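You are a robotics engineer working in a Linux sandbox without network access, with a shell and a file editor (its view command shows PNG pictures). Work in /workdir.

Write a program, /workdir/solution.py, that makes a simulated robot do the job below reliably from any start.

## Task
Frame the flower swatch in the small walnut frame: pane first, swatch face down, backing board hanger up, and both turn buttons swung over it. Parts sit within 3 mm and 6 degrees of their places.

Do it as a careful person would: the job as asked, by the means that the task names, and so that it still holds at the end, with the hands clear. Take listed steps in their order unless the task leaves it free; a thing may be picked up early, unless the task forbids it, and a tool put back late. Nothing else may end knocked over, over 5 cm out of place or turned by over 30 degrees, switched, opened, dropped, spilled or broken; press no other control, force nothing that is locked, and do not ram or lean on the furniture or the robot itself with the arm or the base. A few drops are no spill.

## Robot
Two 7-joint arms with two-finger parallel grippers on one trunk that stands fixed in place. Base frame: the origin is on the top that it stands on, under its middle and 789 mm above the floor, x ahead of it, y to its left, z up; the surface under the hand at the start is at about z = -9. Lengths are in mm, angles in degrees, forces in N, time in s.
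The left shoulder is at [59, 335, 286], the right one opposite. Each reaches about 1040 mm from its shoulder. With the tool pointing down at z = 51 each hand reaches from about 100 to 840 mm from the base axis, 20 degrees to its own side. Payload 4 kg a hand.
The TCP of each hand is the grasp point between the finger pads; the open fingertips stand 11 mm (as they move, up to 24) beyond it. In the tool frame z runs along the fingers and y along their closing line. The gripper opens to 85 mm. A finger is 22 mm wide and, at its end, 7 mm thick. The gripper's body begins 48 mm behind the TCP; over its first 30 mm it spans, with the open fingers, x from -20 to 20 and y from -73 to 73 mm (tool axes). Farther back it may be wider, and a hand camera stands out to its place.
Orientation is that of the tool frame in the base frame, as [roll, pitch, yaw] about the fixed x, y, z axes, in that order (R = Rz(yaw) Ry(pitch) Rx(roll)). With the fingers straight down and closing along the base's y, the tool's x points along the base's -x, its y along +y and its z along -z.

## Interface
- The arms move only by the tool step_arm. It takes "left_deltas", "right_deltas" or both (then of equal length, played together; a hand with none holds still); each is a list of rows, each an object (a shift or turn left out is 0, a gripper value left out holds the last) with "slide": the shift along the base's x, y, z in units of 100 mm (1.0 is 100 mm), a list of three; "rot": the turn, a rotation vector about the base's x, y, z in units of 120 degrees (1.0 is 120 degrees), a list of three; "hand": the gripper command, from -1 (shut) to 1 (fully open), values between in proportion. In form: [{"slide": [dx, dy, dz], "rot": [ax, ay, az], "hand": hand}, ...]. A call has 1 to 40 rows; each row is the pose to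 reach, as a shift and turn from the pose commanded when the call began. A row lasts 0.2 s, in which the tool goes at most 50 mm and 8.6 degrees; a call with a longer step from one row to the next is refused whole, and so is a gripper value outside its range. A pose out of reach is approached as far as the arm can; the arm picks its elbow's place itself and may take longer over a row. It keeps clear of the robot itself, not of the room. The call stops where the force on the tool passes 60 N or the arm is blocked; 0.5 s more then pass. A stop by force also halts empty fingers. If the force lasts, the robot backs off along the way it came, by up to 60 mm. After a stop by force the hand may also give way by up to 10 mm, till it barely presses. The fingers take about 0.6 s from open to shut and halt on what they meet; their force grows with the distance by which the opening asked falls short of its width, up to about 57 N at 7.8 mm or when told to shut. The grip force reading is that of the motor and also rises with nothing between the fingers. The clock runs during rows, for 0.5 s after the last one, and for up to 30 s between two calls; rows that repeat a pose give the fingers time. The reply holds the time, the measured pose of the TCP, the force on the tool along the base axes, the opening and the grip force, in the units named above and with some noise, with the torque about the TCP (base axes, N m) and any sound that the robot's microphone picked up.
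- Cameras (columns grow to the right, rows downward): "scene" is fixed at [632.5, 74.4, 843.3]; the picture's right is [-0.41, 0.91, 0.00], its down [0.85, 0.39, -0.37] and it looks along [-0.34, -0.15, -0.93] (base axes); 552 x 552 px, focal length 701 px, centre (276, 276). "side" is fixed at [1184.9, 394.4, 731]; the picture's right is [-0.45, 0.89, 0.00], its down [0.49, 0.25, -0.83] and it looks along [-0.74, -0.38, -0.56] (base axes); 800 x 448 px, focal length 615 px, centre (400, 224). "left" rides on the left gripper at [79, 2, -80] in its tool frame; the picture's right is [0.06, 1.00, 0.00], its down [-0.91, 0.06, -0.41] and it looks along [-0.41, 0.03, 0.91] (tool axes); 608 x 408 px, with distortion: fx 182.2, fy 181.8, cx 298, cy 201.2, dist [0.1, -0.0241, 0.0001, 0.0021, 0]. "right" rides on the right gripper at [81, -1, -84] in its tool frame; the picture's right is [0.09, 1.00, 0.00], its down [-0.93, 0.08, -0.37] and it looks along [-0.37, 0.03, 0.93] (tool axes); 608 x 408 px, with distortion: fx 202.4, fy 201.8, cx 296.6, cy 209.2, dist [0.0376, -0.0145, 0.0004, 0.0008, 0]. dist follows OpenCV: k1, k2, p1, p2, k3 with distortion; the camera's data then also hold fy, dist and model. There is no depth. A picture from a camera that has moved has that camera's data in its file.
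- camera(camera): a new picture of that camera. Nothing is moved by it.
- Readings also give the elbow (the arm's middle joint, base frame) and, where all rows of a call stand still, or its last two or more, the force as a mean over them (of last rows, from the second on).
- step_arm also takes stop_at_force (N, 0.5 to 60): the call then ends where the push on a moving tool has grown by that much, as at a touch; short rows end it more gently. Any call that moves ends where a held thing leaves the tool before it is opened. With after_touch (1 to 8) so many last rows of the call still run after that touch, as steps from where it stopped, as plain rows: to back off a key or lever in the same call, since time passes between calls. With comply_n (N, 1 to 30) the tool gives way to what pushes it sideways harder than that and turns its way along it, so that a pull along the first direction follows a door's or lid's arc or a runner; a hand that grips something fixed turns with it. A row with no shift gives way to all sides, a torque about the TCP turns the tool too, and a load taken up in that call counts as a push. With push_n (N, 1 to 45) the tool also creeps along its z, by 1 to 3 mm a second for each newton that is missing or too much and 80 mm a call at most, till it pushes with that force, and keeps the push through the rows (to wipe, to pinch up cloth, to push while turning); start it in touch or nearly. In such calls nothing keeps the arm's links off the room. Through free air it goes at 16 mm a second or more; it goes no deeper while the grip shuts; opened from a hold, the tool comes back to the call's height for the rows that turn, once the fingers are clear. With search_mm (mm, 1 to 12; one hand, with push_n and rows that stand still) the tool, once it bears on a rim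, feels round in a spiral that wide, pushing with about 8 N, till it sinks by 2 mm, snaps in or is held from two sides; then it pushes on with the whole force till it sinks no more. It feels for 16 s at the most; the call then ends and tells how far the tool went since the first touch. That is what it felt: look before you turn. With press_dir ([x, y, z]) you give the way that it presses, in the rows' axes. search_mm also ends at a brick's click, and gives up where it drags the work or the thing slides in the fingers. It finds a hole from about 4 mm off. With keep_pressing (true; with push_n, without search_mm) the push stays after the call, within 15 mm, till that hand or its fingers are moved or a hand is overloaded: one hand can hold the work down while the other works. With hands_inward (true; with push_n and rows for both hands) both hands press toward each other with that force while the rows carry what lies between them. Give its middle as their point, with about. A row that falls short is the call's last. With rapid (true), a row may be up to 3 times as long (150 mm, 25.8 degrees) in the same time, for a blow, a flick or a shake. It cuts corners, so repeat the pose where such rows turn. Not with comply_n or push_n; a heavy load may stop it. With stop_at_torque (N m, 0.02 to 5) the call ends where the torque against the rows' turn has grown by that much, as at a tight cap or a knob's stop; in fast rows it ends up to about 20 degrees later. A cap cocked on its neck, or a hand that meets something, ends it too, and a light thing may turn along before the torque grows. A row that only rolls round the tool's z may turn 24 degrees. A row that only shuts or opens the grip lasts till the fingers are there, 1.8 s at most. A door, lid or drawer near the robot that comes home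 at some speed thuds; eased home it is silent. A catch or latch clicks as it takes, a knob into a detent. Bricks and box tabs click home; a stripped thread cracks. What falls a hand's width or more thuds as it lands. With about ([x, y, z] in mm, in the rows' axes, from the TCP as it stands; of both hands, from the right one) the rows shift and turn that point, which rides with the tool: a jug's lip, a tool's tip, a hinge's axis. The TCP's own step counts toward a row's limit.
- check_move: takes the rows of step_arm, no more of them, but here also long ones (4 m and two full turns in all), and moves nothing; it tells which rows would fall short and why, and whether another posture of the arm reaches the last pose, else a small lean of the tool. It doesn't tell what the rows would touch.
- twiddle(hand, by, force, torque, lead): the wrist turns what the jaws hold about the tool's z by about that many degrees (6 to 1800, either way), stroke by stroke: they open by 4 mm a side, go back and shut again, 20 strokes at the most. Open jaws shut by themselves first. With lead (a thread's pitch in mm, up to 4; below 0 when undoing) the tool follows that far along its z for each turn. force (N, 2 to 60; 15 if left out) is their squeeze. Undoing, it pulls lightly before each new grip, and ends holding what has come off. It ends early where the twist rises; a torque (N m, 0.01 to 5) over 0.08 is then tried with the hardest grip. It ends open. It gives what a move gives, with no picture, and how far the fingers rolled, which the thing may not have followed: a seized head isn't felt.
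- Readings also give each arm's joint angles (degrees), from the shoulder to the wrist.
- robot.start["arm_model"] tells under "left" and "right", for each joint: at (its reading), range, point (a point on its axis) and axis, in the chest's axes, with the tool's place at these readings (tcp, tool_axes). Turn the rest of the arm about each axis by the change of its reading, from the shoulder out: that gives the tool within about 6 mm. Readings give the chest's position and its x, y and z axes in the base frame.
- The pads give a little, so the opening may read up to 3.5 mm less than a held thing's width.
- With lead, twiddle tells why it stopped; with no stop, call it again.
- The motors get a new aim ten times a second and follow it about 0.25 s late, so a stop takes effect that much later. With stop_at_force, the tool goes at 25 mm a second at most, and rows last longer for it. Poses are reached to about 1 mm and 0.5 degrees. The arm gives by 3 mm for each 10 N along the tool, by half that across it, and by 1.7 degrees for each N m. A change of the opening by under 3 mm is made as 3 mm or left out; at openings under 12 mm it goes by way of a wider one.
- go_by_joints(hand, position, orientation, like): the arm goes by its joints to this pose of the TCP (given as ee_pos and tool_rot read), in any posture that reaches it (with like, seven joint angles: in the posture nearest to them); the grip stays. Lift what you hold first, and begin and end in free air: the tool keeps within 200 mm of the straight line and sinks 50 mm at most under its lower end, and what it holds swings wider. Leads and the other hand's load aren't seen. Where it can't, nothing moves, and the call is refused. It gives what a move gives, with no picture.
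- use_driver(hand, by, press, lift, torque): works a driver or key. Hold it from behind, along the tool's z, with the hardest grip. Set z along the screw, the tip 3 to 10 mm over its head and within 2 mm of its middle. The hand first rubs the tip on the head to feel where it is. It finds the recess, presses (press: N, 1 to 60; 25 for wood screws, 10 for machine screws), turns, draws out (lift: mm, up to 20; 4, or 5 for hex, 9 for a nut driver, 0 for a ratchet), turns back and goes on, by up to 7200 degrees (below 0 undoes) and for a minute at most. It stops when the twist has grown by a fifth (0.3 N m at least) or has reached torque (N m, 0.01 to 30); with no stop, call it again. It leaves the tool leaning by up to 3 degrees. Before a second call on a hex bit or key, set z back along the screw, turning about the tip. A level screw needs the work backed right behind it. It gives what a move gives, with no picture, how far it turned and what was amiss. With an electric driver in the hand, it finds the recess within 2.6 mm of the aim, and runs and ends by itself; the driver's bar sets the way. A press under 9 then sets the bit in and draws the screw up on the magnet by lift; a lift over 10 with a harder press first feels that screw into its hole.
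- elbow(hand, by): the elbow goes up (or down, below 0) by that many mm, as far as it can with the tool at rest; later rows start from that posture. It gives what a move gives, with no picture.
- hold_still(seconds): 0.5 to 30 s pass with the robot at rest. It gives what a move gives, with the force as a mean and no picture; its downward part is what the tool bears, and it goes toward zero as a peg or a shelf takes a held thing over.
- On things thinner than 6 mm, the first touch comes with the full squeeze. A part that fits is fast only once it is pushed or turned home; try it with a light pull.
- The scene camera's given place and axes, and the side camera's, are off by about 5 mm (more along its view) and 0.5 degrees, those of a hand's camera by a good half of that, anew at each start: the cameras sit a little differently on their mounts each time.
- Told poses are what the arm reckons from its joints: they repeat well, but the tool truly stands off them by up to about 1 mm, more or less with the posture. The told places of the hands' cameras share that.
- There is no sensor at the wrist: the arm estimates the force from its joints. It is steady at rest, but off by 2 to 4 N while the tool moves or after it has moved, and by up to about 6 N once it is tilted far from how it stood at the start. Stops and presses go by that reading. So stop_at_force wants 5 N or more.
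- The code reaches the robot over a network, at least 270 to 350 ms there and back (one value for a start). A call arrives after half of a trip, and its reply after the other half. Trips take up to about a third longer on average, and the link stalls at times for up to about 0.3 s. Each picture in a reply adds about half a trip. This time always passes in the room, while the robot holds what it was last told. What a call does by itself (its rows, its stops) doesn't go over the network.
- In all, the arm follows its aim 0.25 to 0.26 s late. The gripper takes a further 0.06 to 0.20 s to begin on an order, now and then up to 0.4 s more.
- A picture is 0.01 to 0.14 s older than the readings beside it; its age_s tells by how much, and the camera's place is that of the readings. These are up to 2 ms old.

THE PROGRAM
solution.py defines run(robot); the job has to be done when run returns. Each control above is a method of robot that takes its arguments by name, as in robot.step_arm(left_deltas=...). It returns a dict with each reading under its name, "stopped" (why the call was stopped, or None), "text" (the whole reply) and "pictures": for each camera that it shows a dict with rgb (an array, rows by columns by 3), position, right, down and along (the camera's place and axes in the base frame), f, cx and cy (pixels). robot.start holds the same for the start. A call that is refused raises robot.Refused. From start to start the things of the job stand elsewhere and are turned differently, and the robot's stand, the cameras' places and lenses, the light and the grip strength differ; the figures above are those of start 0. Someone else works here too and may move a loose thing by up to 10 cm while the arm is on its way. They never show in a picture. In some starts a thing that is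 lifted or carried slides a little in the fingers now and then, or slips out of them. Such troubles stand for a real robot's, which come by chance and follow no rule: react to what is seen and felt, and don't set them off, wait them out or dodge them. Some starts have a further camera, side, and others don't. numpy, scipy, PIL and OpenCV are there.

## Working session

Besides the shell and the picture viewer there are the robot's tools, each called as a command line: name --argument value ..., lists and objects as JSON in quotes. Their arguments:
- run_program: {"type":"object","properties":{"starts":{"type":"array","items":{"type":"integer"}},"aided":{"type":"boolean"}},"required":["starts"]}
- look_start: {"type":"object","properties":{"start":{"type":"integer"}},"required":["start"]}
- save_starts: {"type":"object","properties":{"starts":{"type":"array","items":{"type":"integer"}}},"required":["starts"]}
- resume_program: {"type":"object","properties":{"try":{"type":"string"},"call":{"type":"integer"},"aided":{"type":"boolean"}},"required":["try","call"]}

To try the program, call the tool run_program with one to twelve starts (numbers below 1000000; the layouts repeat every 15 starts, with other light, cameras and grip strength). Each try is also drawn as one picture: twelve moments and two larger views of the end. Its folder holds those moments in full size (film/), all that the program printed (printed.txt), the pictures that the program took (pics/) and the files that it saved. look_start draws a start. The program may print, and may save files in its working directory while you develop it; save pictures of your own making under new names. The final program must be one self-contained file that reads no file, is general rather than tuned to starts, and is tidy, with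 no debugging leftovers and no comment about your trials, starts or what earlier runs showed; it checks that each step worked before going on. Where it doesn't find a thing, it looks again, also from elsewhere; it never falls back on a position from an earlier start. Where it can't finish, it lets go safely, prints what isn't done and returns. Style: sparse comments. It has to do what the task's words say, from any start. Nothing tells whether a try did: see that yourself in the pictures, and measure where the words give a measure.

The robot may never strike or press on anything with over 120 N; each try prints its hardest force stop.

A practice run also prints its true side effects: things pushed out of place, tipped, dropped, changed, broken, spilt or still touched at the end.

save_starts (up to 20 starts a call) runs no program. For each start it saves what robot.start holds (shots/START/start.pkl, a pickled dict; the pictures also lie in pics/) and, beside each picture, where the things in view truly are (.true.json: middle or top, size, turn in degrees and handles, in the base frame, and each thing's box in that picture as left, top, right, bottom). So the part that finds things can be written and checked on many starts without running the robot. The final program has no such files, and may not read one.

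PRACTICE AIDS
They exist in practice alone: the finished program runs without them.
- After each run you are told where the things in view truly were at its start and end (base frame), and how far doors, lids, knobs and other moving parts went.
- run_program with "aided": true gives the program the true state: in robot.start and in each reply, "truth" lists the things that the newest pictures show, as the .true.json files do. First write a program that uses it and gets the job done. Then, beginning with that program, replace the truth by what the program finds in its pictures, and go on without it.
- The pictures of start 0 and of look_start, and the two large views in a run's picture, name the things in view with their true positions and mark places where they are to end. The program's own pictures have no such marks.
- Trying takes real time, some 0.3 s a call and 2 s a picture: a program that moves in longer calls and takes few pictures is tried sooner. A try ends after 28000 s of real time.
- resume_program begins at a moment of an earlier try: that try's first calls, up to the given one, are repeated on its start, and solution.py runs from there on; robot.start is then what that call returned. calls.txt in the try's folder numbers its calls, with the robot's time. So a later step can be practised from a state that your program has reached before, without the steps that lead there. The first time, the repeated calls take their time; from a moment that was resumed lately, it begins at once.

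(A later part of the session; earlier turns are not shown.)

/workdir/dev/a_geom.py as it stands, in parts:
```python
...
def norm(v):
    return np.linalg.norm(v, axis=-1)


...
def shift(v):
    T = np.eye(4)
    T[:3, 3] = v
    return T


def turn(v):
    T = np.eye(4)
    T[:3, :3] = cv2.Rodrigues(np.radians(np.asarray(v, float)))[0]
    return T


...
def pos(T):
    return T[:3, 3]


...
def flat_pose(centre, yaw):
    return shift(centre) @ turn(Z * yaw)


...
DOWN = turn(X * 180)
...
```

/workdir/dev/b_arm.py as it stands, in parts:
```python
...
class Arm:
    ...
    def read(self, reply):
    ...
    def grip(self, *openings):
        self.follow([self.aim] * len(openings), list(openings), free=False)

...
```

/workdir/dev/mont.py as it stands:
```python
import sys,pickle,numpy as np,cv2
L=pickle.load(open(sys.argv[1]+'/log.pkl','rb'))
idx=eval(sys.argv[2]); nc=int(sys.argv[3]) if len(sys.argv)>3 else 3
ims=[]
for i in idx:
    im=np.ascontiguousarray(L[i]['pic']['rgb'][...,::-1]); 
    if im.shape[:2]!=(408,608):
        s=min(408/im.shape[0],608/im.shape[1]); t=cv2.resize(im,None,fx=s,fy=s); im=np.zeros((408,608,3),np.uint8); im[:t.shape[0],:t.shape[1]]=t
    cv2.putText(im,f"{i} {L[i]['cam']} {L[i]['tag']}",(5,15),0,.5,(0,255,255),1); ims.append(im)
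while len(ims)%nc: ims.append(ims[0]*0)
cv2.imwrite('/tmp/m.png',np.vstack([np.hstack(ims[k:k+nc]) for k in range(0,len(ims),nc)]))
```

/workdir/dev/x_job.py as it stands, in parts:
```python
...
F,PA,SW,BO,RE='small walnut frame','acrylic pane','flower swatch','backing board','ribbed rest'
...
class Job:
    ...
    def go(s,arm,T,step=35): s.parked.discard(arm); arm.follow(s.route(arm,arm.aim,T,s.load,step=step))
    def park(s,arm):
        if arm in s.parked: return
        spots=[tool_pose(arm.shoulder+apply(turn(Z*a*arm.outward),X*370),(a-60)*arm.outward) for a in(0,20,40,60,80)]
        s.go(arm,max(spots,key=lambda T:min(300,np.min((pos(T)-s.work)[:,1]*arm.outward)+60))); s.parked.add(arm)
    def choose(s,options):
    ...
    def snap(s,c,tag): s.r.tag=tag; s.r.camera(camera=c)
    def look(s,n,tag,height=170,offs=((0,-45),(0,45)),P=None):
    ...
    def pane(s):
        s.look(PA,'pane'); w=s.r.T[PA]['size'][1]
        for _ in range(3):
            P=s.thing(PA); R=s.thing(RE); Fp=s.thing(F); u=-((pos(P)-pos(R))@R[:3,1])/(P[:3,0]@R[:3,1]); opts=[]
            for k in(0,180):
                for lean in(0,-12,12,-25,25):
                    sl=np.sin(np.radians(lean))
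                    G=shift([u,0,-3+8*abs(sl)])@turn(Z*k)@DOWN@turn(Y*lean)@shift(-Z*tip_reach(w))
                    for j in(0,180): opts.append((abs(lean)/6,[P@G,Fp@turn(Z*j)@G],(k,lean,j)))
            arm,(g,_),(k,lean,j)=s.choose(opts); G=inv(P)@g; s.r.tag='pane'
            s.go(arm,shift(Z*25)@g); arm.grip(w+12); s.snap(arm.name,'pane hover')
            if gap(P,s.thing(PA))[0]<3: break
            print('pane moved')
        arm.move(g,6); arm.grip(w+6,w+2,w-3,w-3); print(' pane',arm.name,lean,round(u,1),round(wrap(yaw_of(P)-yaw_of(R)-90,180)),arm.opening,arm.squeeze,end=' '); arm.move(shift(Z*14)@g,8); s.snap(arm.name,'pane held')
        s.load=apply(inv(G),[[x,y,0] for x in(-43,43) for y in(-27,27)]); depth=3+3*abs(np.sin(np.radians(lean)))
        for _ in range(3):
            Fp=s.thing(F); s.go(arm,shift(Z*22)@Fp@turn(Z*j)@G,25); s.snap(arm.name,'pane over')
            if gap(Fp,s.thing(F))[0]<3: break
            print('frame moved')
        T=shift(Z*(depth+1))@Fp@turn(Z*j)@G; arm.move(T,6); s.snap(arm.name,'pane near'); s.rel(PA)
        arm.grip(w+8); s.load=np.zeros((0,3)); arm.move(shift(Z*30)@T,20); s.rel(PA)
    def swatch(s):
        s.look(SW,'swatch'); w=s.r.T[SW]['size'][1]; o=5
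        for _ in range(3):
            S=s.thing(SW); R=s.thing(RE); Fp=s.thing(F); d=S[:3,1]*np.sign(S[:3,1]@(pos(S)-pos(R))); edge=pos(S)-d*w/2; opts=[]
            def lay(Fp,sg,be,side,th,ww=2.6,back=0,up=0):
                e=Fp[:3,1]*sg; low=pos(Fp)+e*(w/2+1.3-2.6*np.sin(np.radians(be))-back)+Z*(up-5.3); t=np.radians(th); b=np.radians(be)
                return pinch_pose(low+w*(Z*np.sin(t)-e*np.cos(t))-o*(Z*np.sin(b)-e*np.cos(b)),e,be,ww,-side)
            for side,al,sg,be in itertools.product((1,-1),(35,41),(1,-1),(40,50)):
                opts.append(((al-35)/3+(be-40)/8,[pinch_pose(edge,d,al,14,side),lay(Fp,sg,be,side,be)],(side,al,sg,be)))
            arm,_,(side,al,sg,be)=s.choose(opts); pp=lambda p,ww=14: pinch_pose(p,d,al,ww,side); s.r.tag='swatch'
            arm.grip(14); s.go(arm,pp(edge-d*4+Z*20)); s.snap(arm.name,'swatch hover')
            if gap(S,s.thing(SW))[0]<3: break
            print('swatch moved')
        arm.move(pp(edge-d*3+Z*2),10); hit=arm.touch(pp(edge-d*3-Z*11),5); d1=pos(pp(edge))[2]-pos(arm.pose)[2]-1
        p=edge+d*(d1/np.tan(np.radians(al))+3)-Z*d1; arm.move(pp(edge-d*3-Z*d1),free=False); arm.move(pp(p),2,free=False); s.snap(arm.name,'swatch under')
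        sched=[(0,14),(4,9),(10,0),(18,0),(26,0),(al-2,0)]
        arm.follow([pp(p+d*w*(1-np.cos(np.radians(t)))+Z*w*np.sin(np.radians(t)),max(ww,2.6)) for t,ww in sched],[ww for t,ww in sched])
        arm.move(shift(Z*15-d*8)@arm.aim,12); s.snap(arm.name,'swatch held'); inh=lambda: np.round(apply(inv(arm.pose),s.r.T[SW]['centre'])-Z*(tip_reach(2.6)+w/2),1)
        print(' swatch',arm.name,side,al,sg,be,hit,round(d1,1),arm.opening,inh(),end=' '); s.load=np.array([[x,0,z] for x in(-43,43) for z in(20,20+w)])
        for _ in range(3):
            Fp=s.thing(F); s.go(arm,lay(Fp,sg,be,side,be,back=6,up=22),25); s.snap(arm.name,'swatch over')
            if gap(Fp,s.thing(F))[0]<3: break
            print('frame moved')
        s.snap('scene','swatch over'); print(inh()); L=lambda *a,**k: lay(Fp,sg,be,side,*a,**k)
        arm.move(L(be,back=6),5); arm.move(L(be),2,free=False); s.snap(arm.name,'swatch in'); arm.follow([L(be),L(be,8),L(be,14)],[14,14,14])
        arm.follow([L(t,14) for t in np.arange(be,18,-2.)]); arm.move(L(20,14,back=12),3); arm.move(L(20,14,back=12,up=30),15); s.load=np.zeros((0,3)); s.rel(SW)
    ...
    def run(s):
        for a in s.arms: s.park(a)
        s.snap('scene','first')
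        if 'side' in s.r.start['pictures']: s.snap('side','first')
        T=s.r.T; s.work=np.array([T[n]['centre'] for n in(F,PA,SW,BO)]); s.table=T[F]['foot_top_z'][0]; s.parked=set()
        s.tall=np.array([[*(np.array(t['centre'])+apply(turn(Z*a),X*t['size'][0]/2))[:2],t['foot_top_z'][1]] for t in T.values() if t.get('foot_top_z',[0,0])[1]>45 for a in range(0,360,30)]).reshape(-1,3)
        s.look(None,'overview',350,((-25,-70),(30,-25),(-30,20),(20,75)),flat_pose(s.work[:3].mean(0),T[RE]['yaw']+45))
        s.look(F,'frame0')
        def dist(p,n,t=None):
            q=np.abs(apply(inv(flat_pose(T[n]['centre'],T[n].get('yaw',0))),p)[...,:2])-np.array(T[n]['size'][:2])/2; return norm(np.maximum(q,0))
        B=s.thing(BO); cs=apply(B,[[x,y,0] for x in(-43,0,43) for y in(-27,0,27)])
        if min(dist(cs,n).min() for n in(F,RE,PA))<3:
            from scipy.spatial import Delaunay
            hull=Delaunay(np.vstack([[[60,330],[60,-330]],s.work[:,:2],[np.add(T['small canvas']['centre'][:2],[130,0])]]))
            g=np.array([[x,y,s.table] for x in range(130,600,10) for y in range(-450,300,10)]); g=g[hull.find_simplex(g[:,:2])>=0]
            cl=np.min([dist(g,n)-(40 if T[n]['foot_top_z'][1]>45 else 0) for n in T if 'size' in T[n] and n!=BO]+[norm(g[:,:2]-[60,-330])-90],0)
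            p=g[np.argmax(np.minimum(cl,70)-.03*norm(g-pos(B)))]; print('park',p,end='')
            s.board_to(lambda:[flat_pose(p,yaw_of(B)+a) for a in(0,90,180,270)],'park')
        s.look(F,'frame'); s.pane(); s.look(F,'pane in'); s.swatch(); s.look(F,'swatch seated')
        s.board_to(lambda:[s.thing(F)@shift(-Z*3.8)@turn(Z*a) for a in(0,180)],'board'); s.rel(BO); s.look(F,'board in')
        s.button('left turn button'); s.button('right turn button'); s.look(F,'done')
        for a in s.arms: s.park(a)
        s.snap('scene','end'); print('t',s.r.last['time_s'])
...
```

View /workdir/runs/006_start3/film.png

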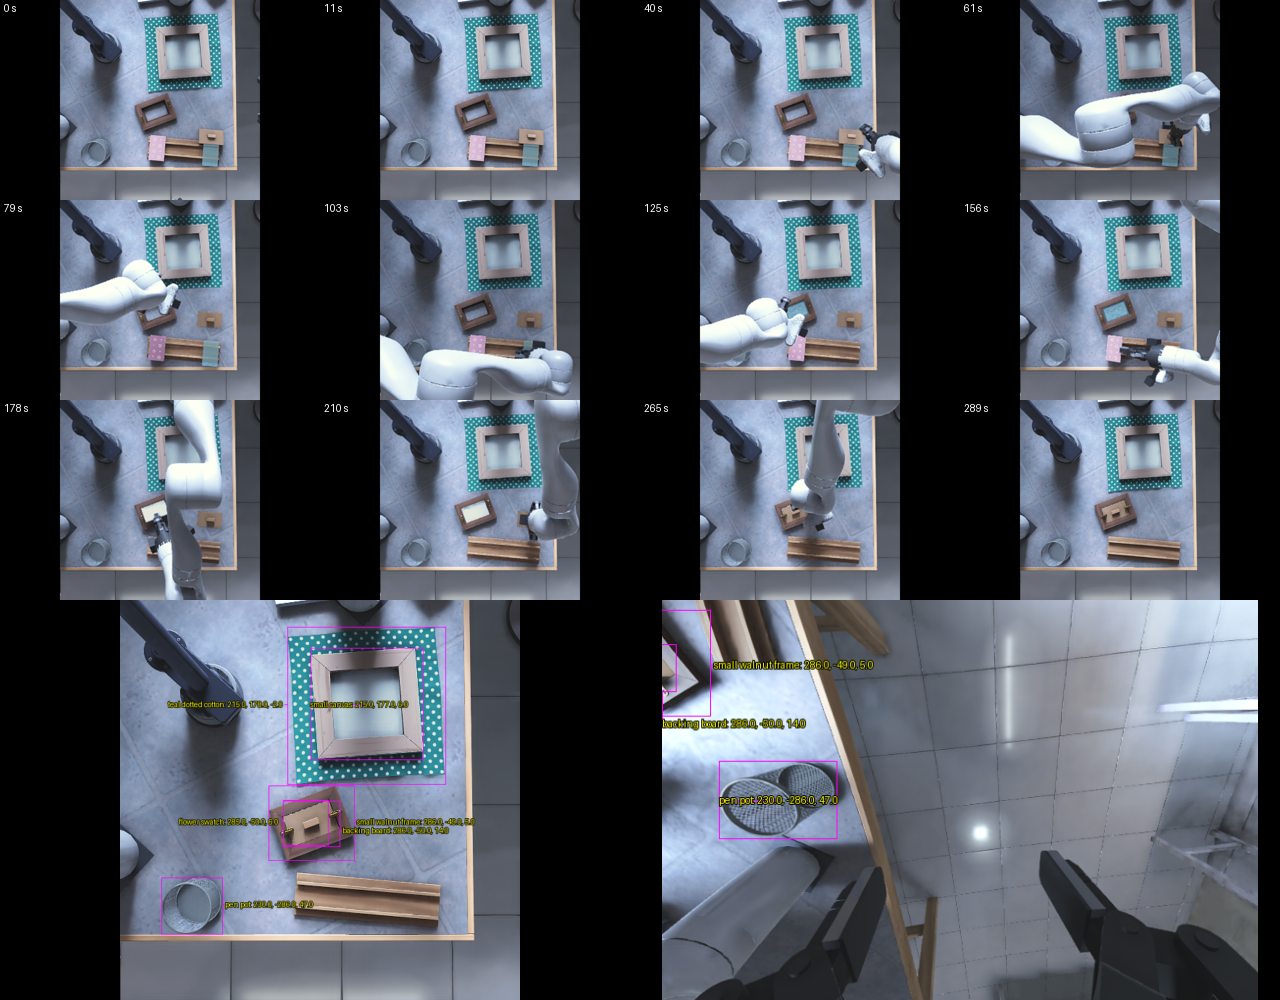

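```bash
cd /workdir && python3 - <<'E'
s=open('dev/x_job.py').read()
s=s.replace("G=shift([u,0,-3+8*abs(sl)])","G=shift([u,0,-6.5+11*abs(sl)])").replace("arm.grip(w+6,w+2,w-3,w-3)","arm.grip(w+6,w+2,w-6,w-6)").replace("depth=3+3*abs(np.sin(np.radians(lean)))","depth=6.5")
s=s.replace("-pos(arm.pose)[2]-1\n","-pos(arm.pose)[2]-.4\n")
s=s.replace("for x in range(130,600,10)","for x in range(90,600,10)").replace("+[norm(g[:,:2]-[60,-330])-90]","+[norm(g[:,:2]-[60,-330])-80,norm(g[:,:2]-[60,330])-120,norm(g[:,:2])-80]").replace("np.minimum(cl,70)-.03*","np.minimum(cl,60)-.03*")
s=s.replace("for a in(0,20,40,60,80)]","for a in(0,20,40,60,85)]")
open('dev/x_job.py','w').write(s)
E
python3 - <<'E'
import pickle
L=pickle.load(open('/workdir/runs/006_start14/log.pkl','rb'))
for n,t in L[2]['truth'].items(): print({k:v for k,v in t.items() if k!='box'})
E
cat dev/a_geom.py dev/b_arm.py dev/x_job.py > solution.py; python3 dev/mont.py runs/006_start14 '[0,2,3,5]' 2
```

```text
{'name': 'small walnut frame', 'centre': [204.0, -288.0, 0.0], 'size': [118.0, 88.0, 13.0], 'yaw': -18.0, 'tilt': 0, 'foot_top_z': [-7.0, 6.0]}
{'name': 'acrylic pane', 'centre': [362.0, -455.0, 9.0], 'size': [80.0, 50.0, 2.0], 'yaw': 104.0, 'tilt': 0, 'foot_top_z': [8.0, 10.0]}
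{'name': 'flower swatch', 'centre': [172.0, -457.0, 10.0], 'size': [80.0, 50.0, 3.0], 'yaw': 92.0, 'tilt': 0, 'foot_top_z': [8.0, 11.0]}
{'name': 'backing board', 'centre': [234.0, -207.0, 14.0], 'size': [80.0, 50.0, 13.0], 'yaw': 27.0, 'tilt': 2, 'foot_top_z': [6.0, 22.0]}
{'name': 'glue bottle', 'centre': [406.0, -299.0, 80.0], 'size': [66.0, 42.0, 175.0], 'yaw': 126.0, 'tilt': 0, 'foot_top_z': [-7.0, 168.0]}
{'name': 'pen pot', 'centre': [431.0, -66.0, 42.0], 'size': [80.0, 80.0, 98.0], 'yaw': 136.0, 'tilt': 1, 'foot_top_z': [-7.0, 92.0]}
{'name': 'ribbed rest', 'centre': [266.0, -453.0, 1.0], 'size': [256.0, 84.0, 15.0], 'yaw': 2.0, 'tilt': 0, 'foot_top_z': [-7.0, 8.0]}
{'name': 'teal dotted cotton', 'centre': [294.0, -104.0, -7.0], 'corners': [[429.0, 29.0, -7.0], [159.0, 31.0, -7.0], [155.0, -241.0, -7.0], [426.0, -242.0, -7.0]], 'top_z': -7.0, 'own_corners': [[155.0, -241.0, -7.0], [426.0, -242.0, -7.0], [429.0, 29.0, -7.0], [159.0, 31.0, -7.0]], 'lies_open': 1.0}
{'name': 'small canvas', 'centre': [250.0, -67.0, 1.0], 'size': [216.0, 216.0, 15.0], 'yaw': -1.0, 'tilt': 0, 'foot_top_z': [-6.0, 9.0]}
{'name': 'sponge', 'centre': [404.0, 142.0, 9.0], 'corners': [[393.0, 195.0, -4.0], [359.0, 112.0, -4.0], [415.0, 89.0, -4.0], [449.0, 172.0, 10.0]], 'top_z': 25.0}
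{'name': 'right turn button', 'centre': [255.0, -294.0, 10.0], 'moves': 'turns', 'axis': [0.0, 0.0, 1.0], 'pivot': [252.0, -303.0, 6.0], 'now': 0.0, 'shut_open': [90.0, 0.0]}
{'name': 'left turn button', 'centre': [154.0, -282.0, 10.0], 'moves': 'turns', 'axis': [0.0, 0.0, 1.0], 'pivot': [157.0, -273.0, 6.0], 'now': 0.0, 'shut_open': [90.0, 0.0]}
```

View /tmp/m.png

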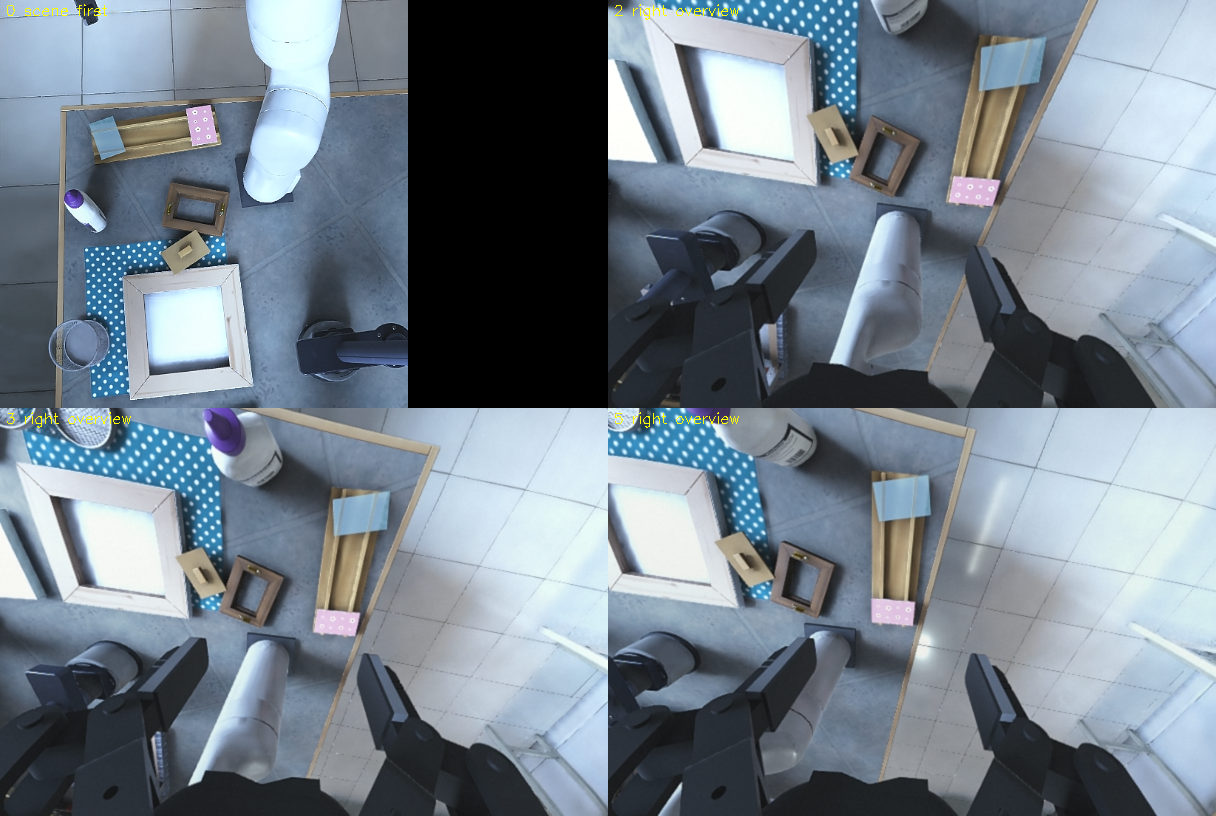

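```bash
cd /workdir && python3 - <<'E'
s=open('dev/x_job.py').read()
s=s.replace("""        s.look(None,'overview',350,((-25,-70),(30,-25),(-30,20),(20,75)),flat_pose(s.work[:3].mean(0),T[RE]['yaw']+45))
""","""        opts=[]
        for k in(0,180):
            for span in(120,90,60):
                P=flat_pose([*s.work[:3].mean(0)[:2],s.table],T[RE]['yaw']+k)
                opts.append(((120-span)/15,[P@shift([span*i/2,40*(-1)**i,400])@DOWN@turn(Y*18)@shift([-80,0,82]) for i in range(-2,3)],(k,span)))
        arm,ps,_=s.choose(opts)
        for P in ps: s.go(arm,P); s.snap(arm.name,'overview')
""")
s=s.replace("if 'size' in T[n] and n!=BO]","if 'size' in T[n] and n!=BO]").replace("[[60,330],[60,-330]]","[[0,330],[0,-330]]").replace("range(90,600,10)","range(50,600,10)")
open('dev/x_job.py','w').write(s)
E
cat dev/a_geom.py dev/b_arm.py dev/x_job.py > solution.py
```

```text
(no output)
```

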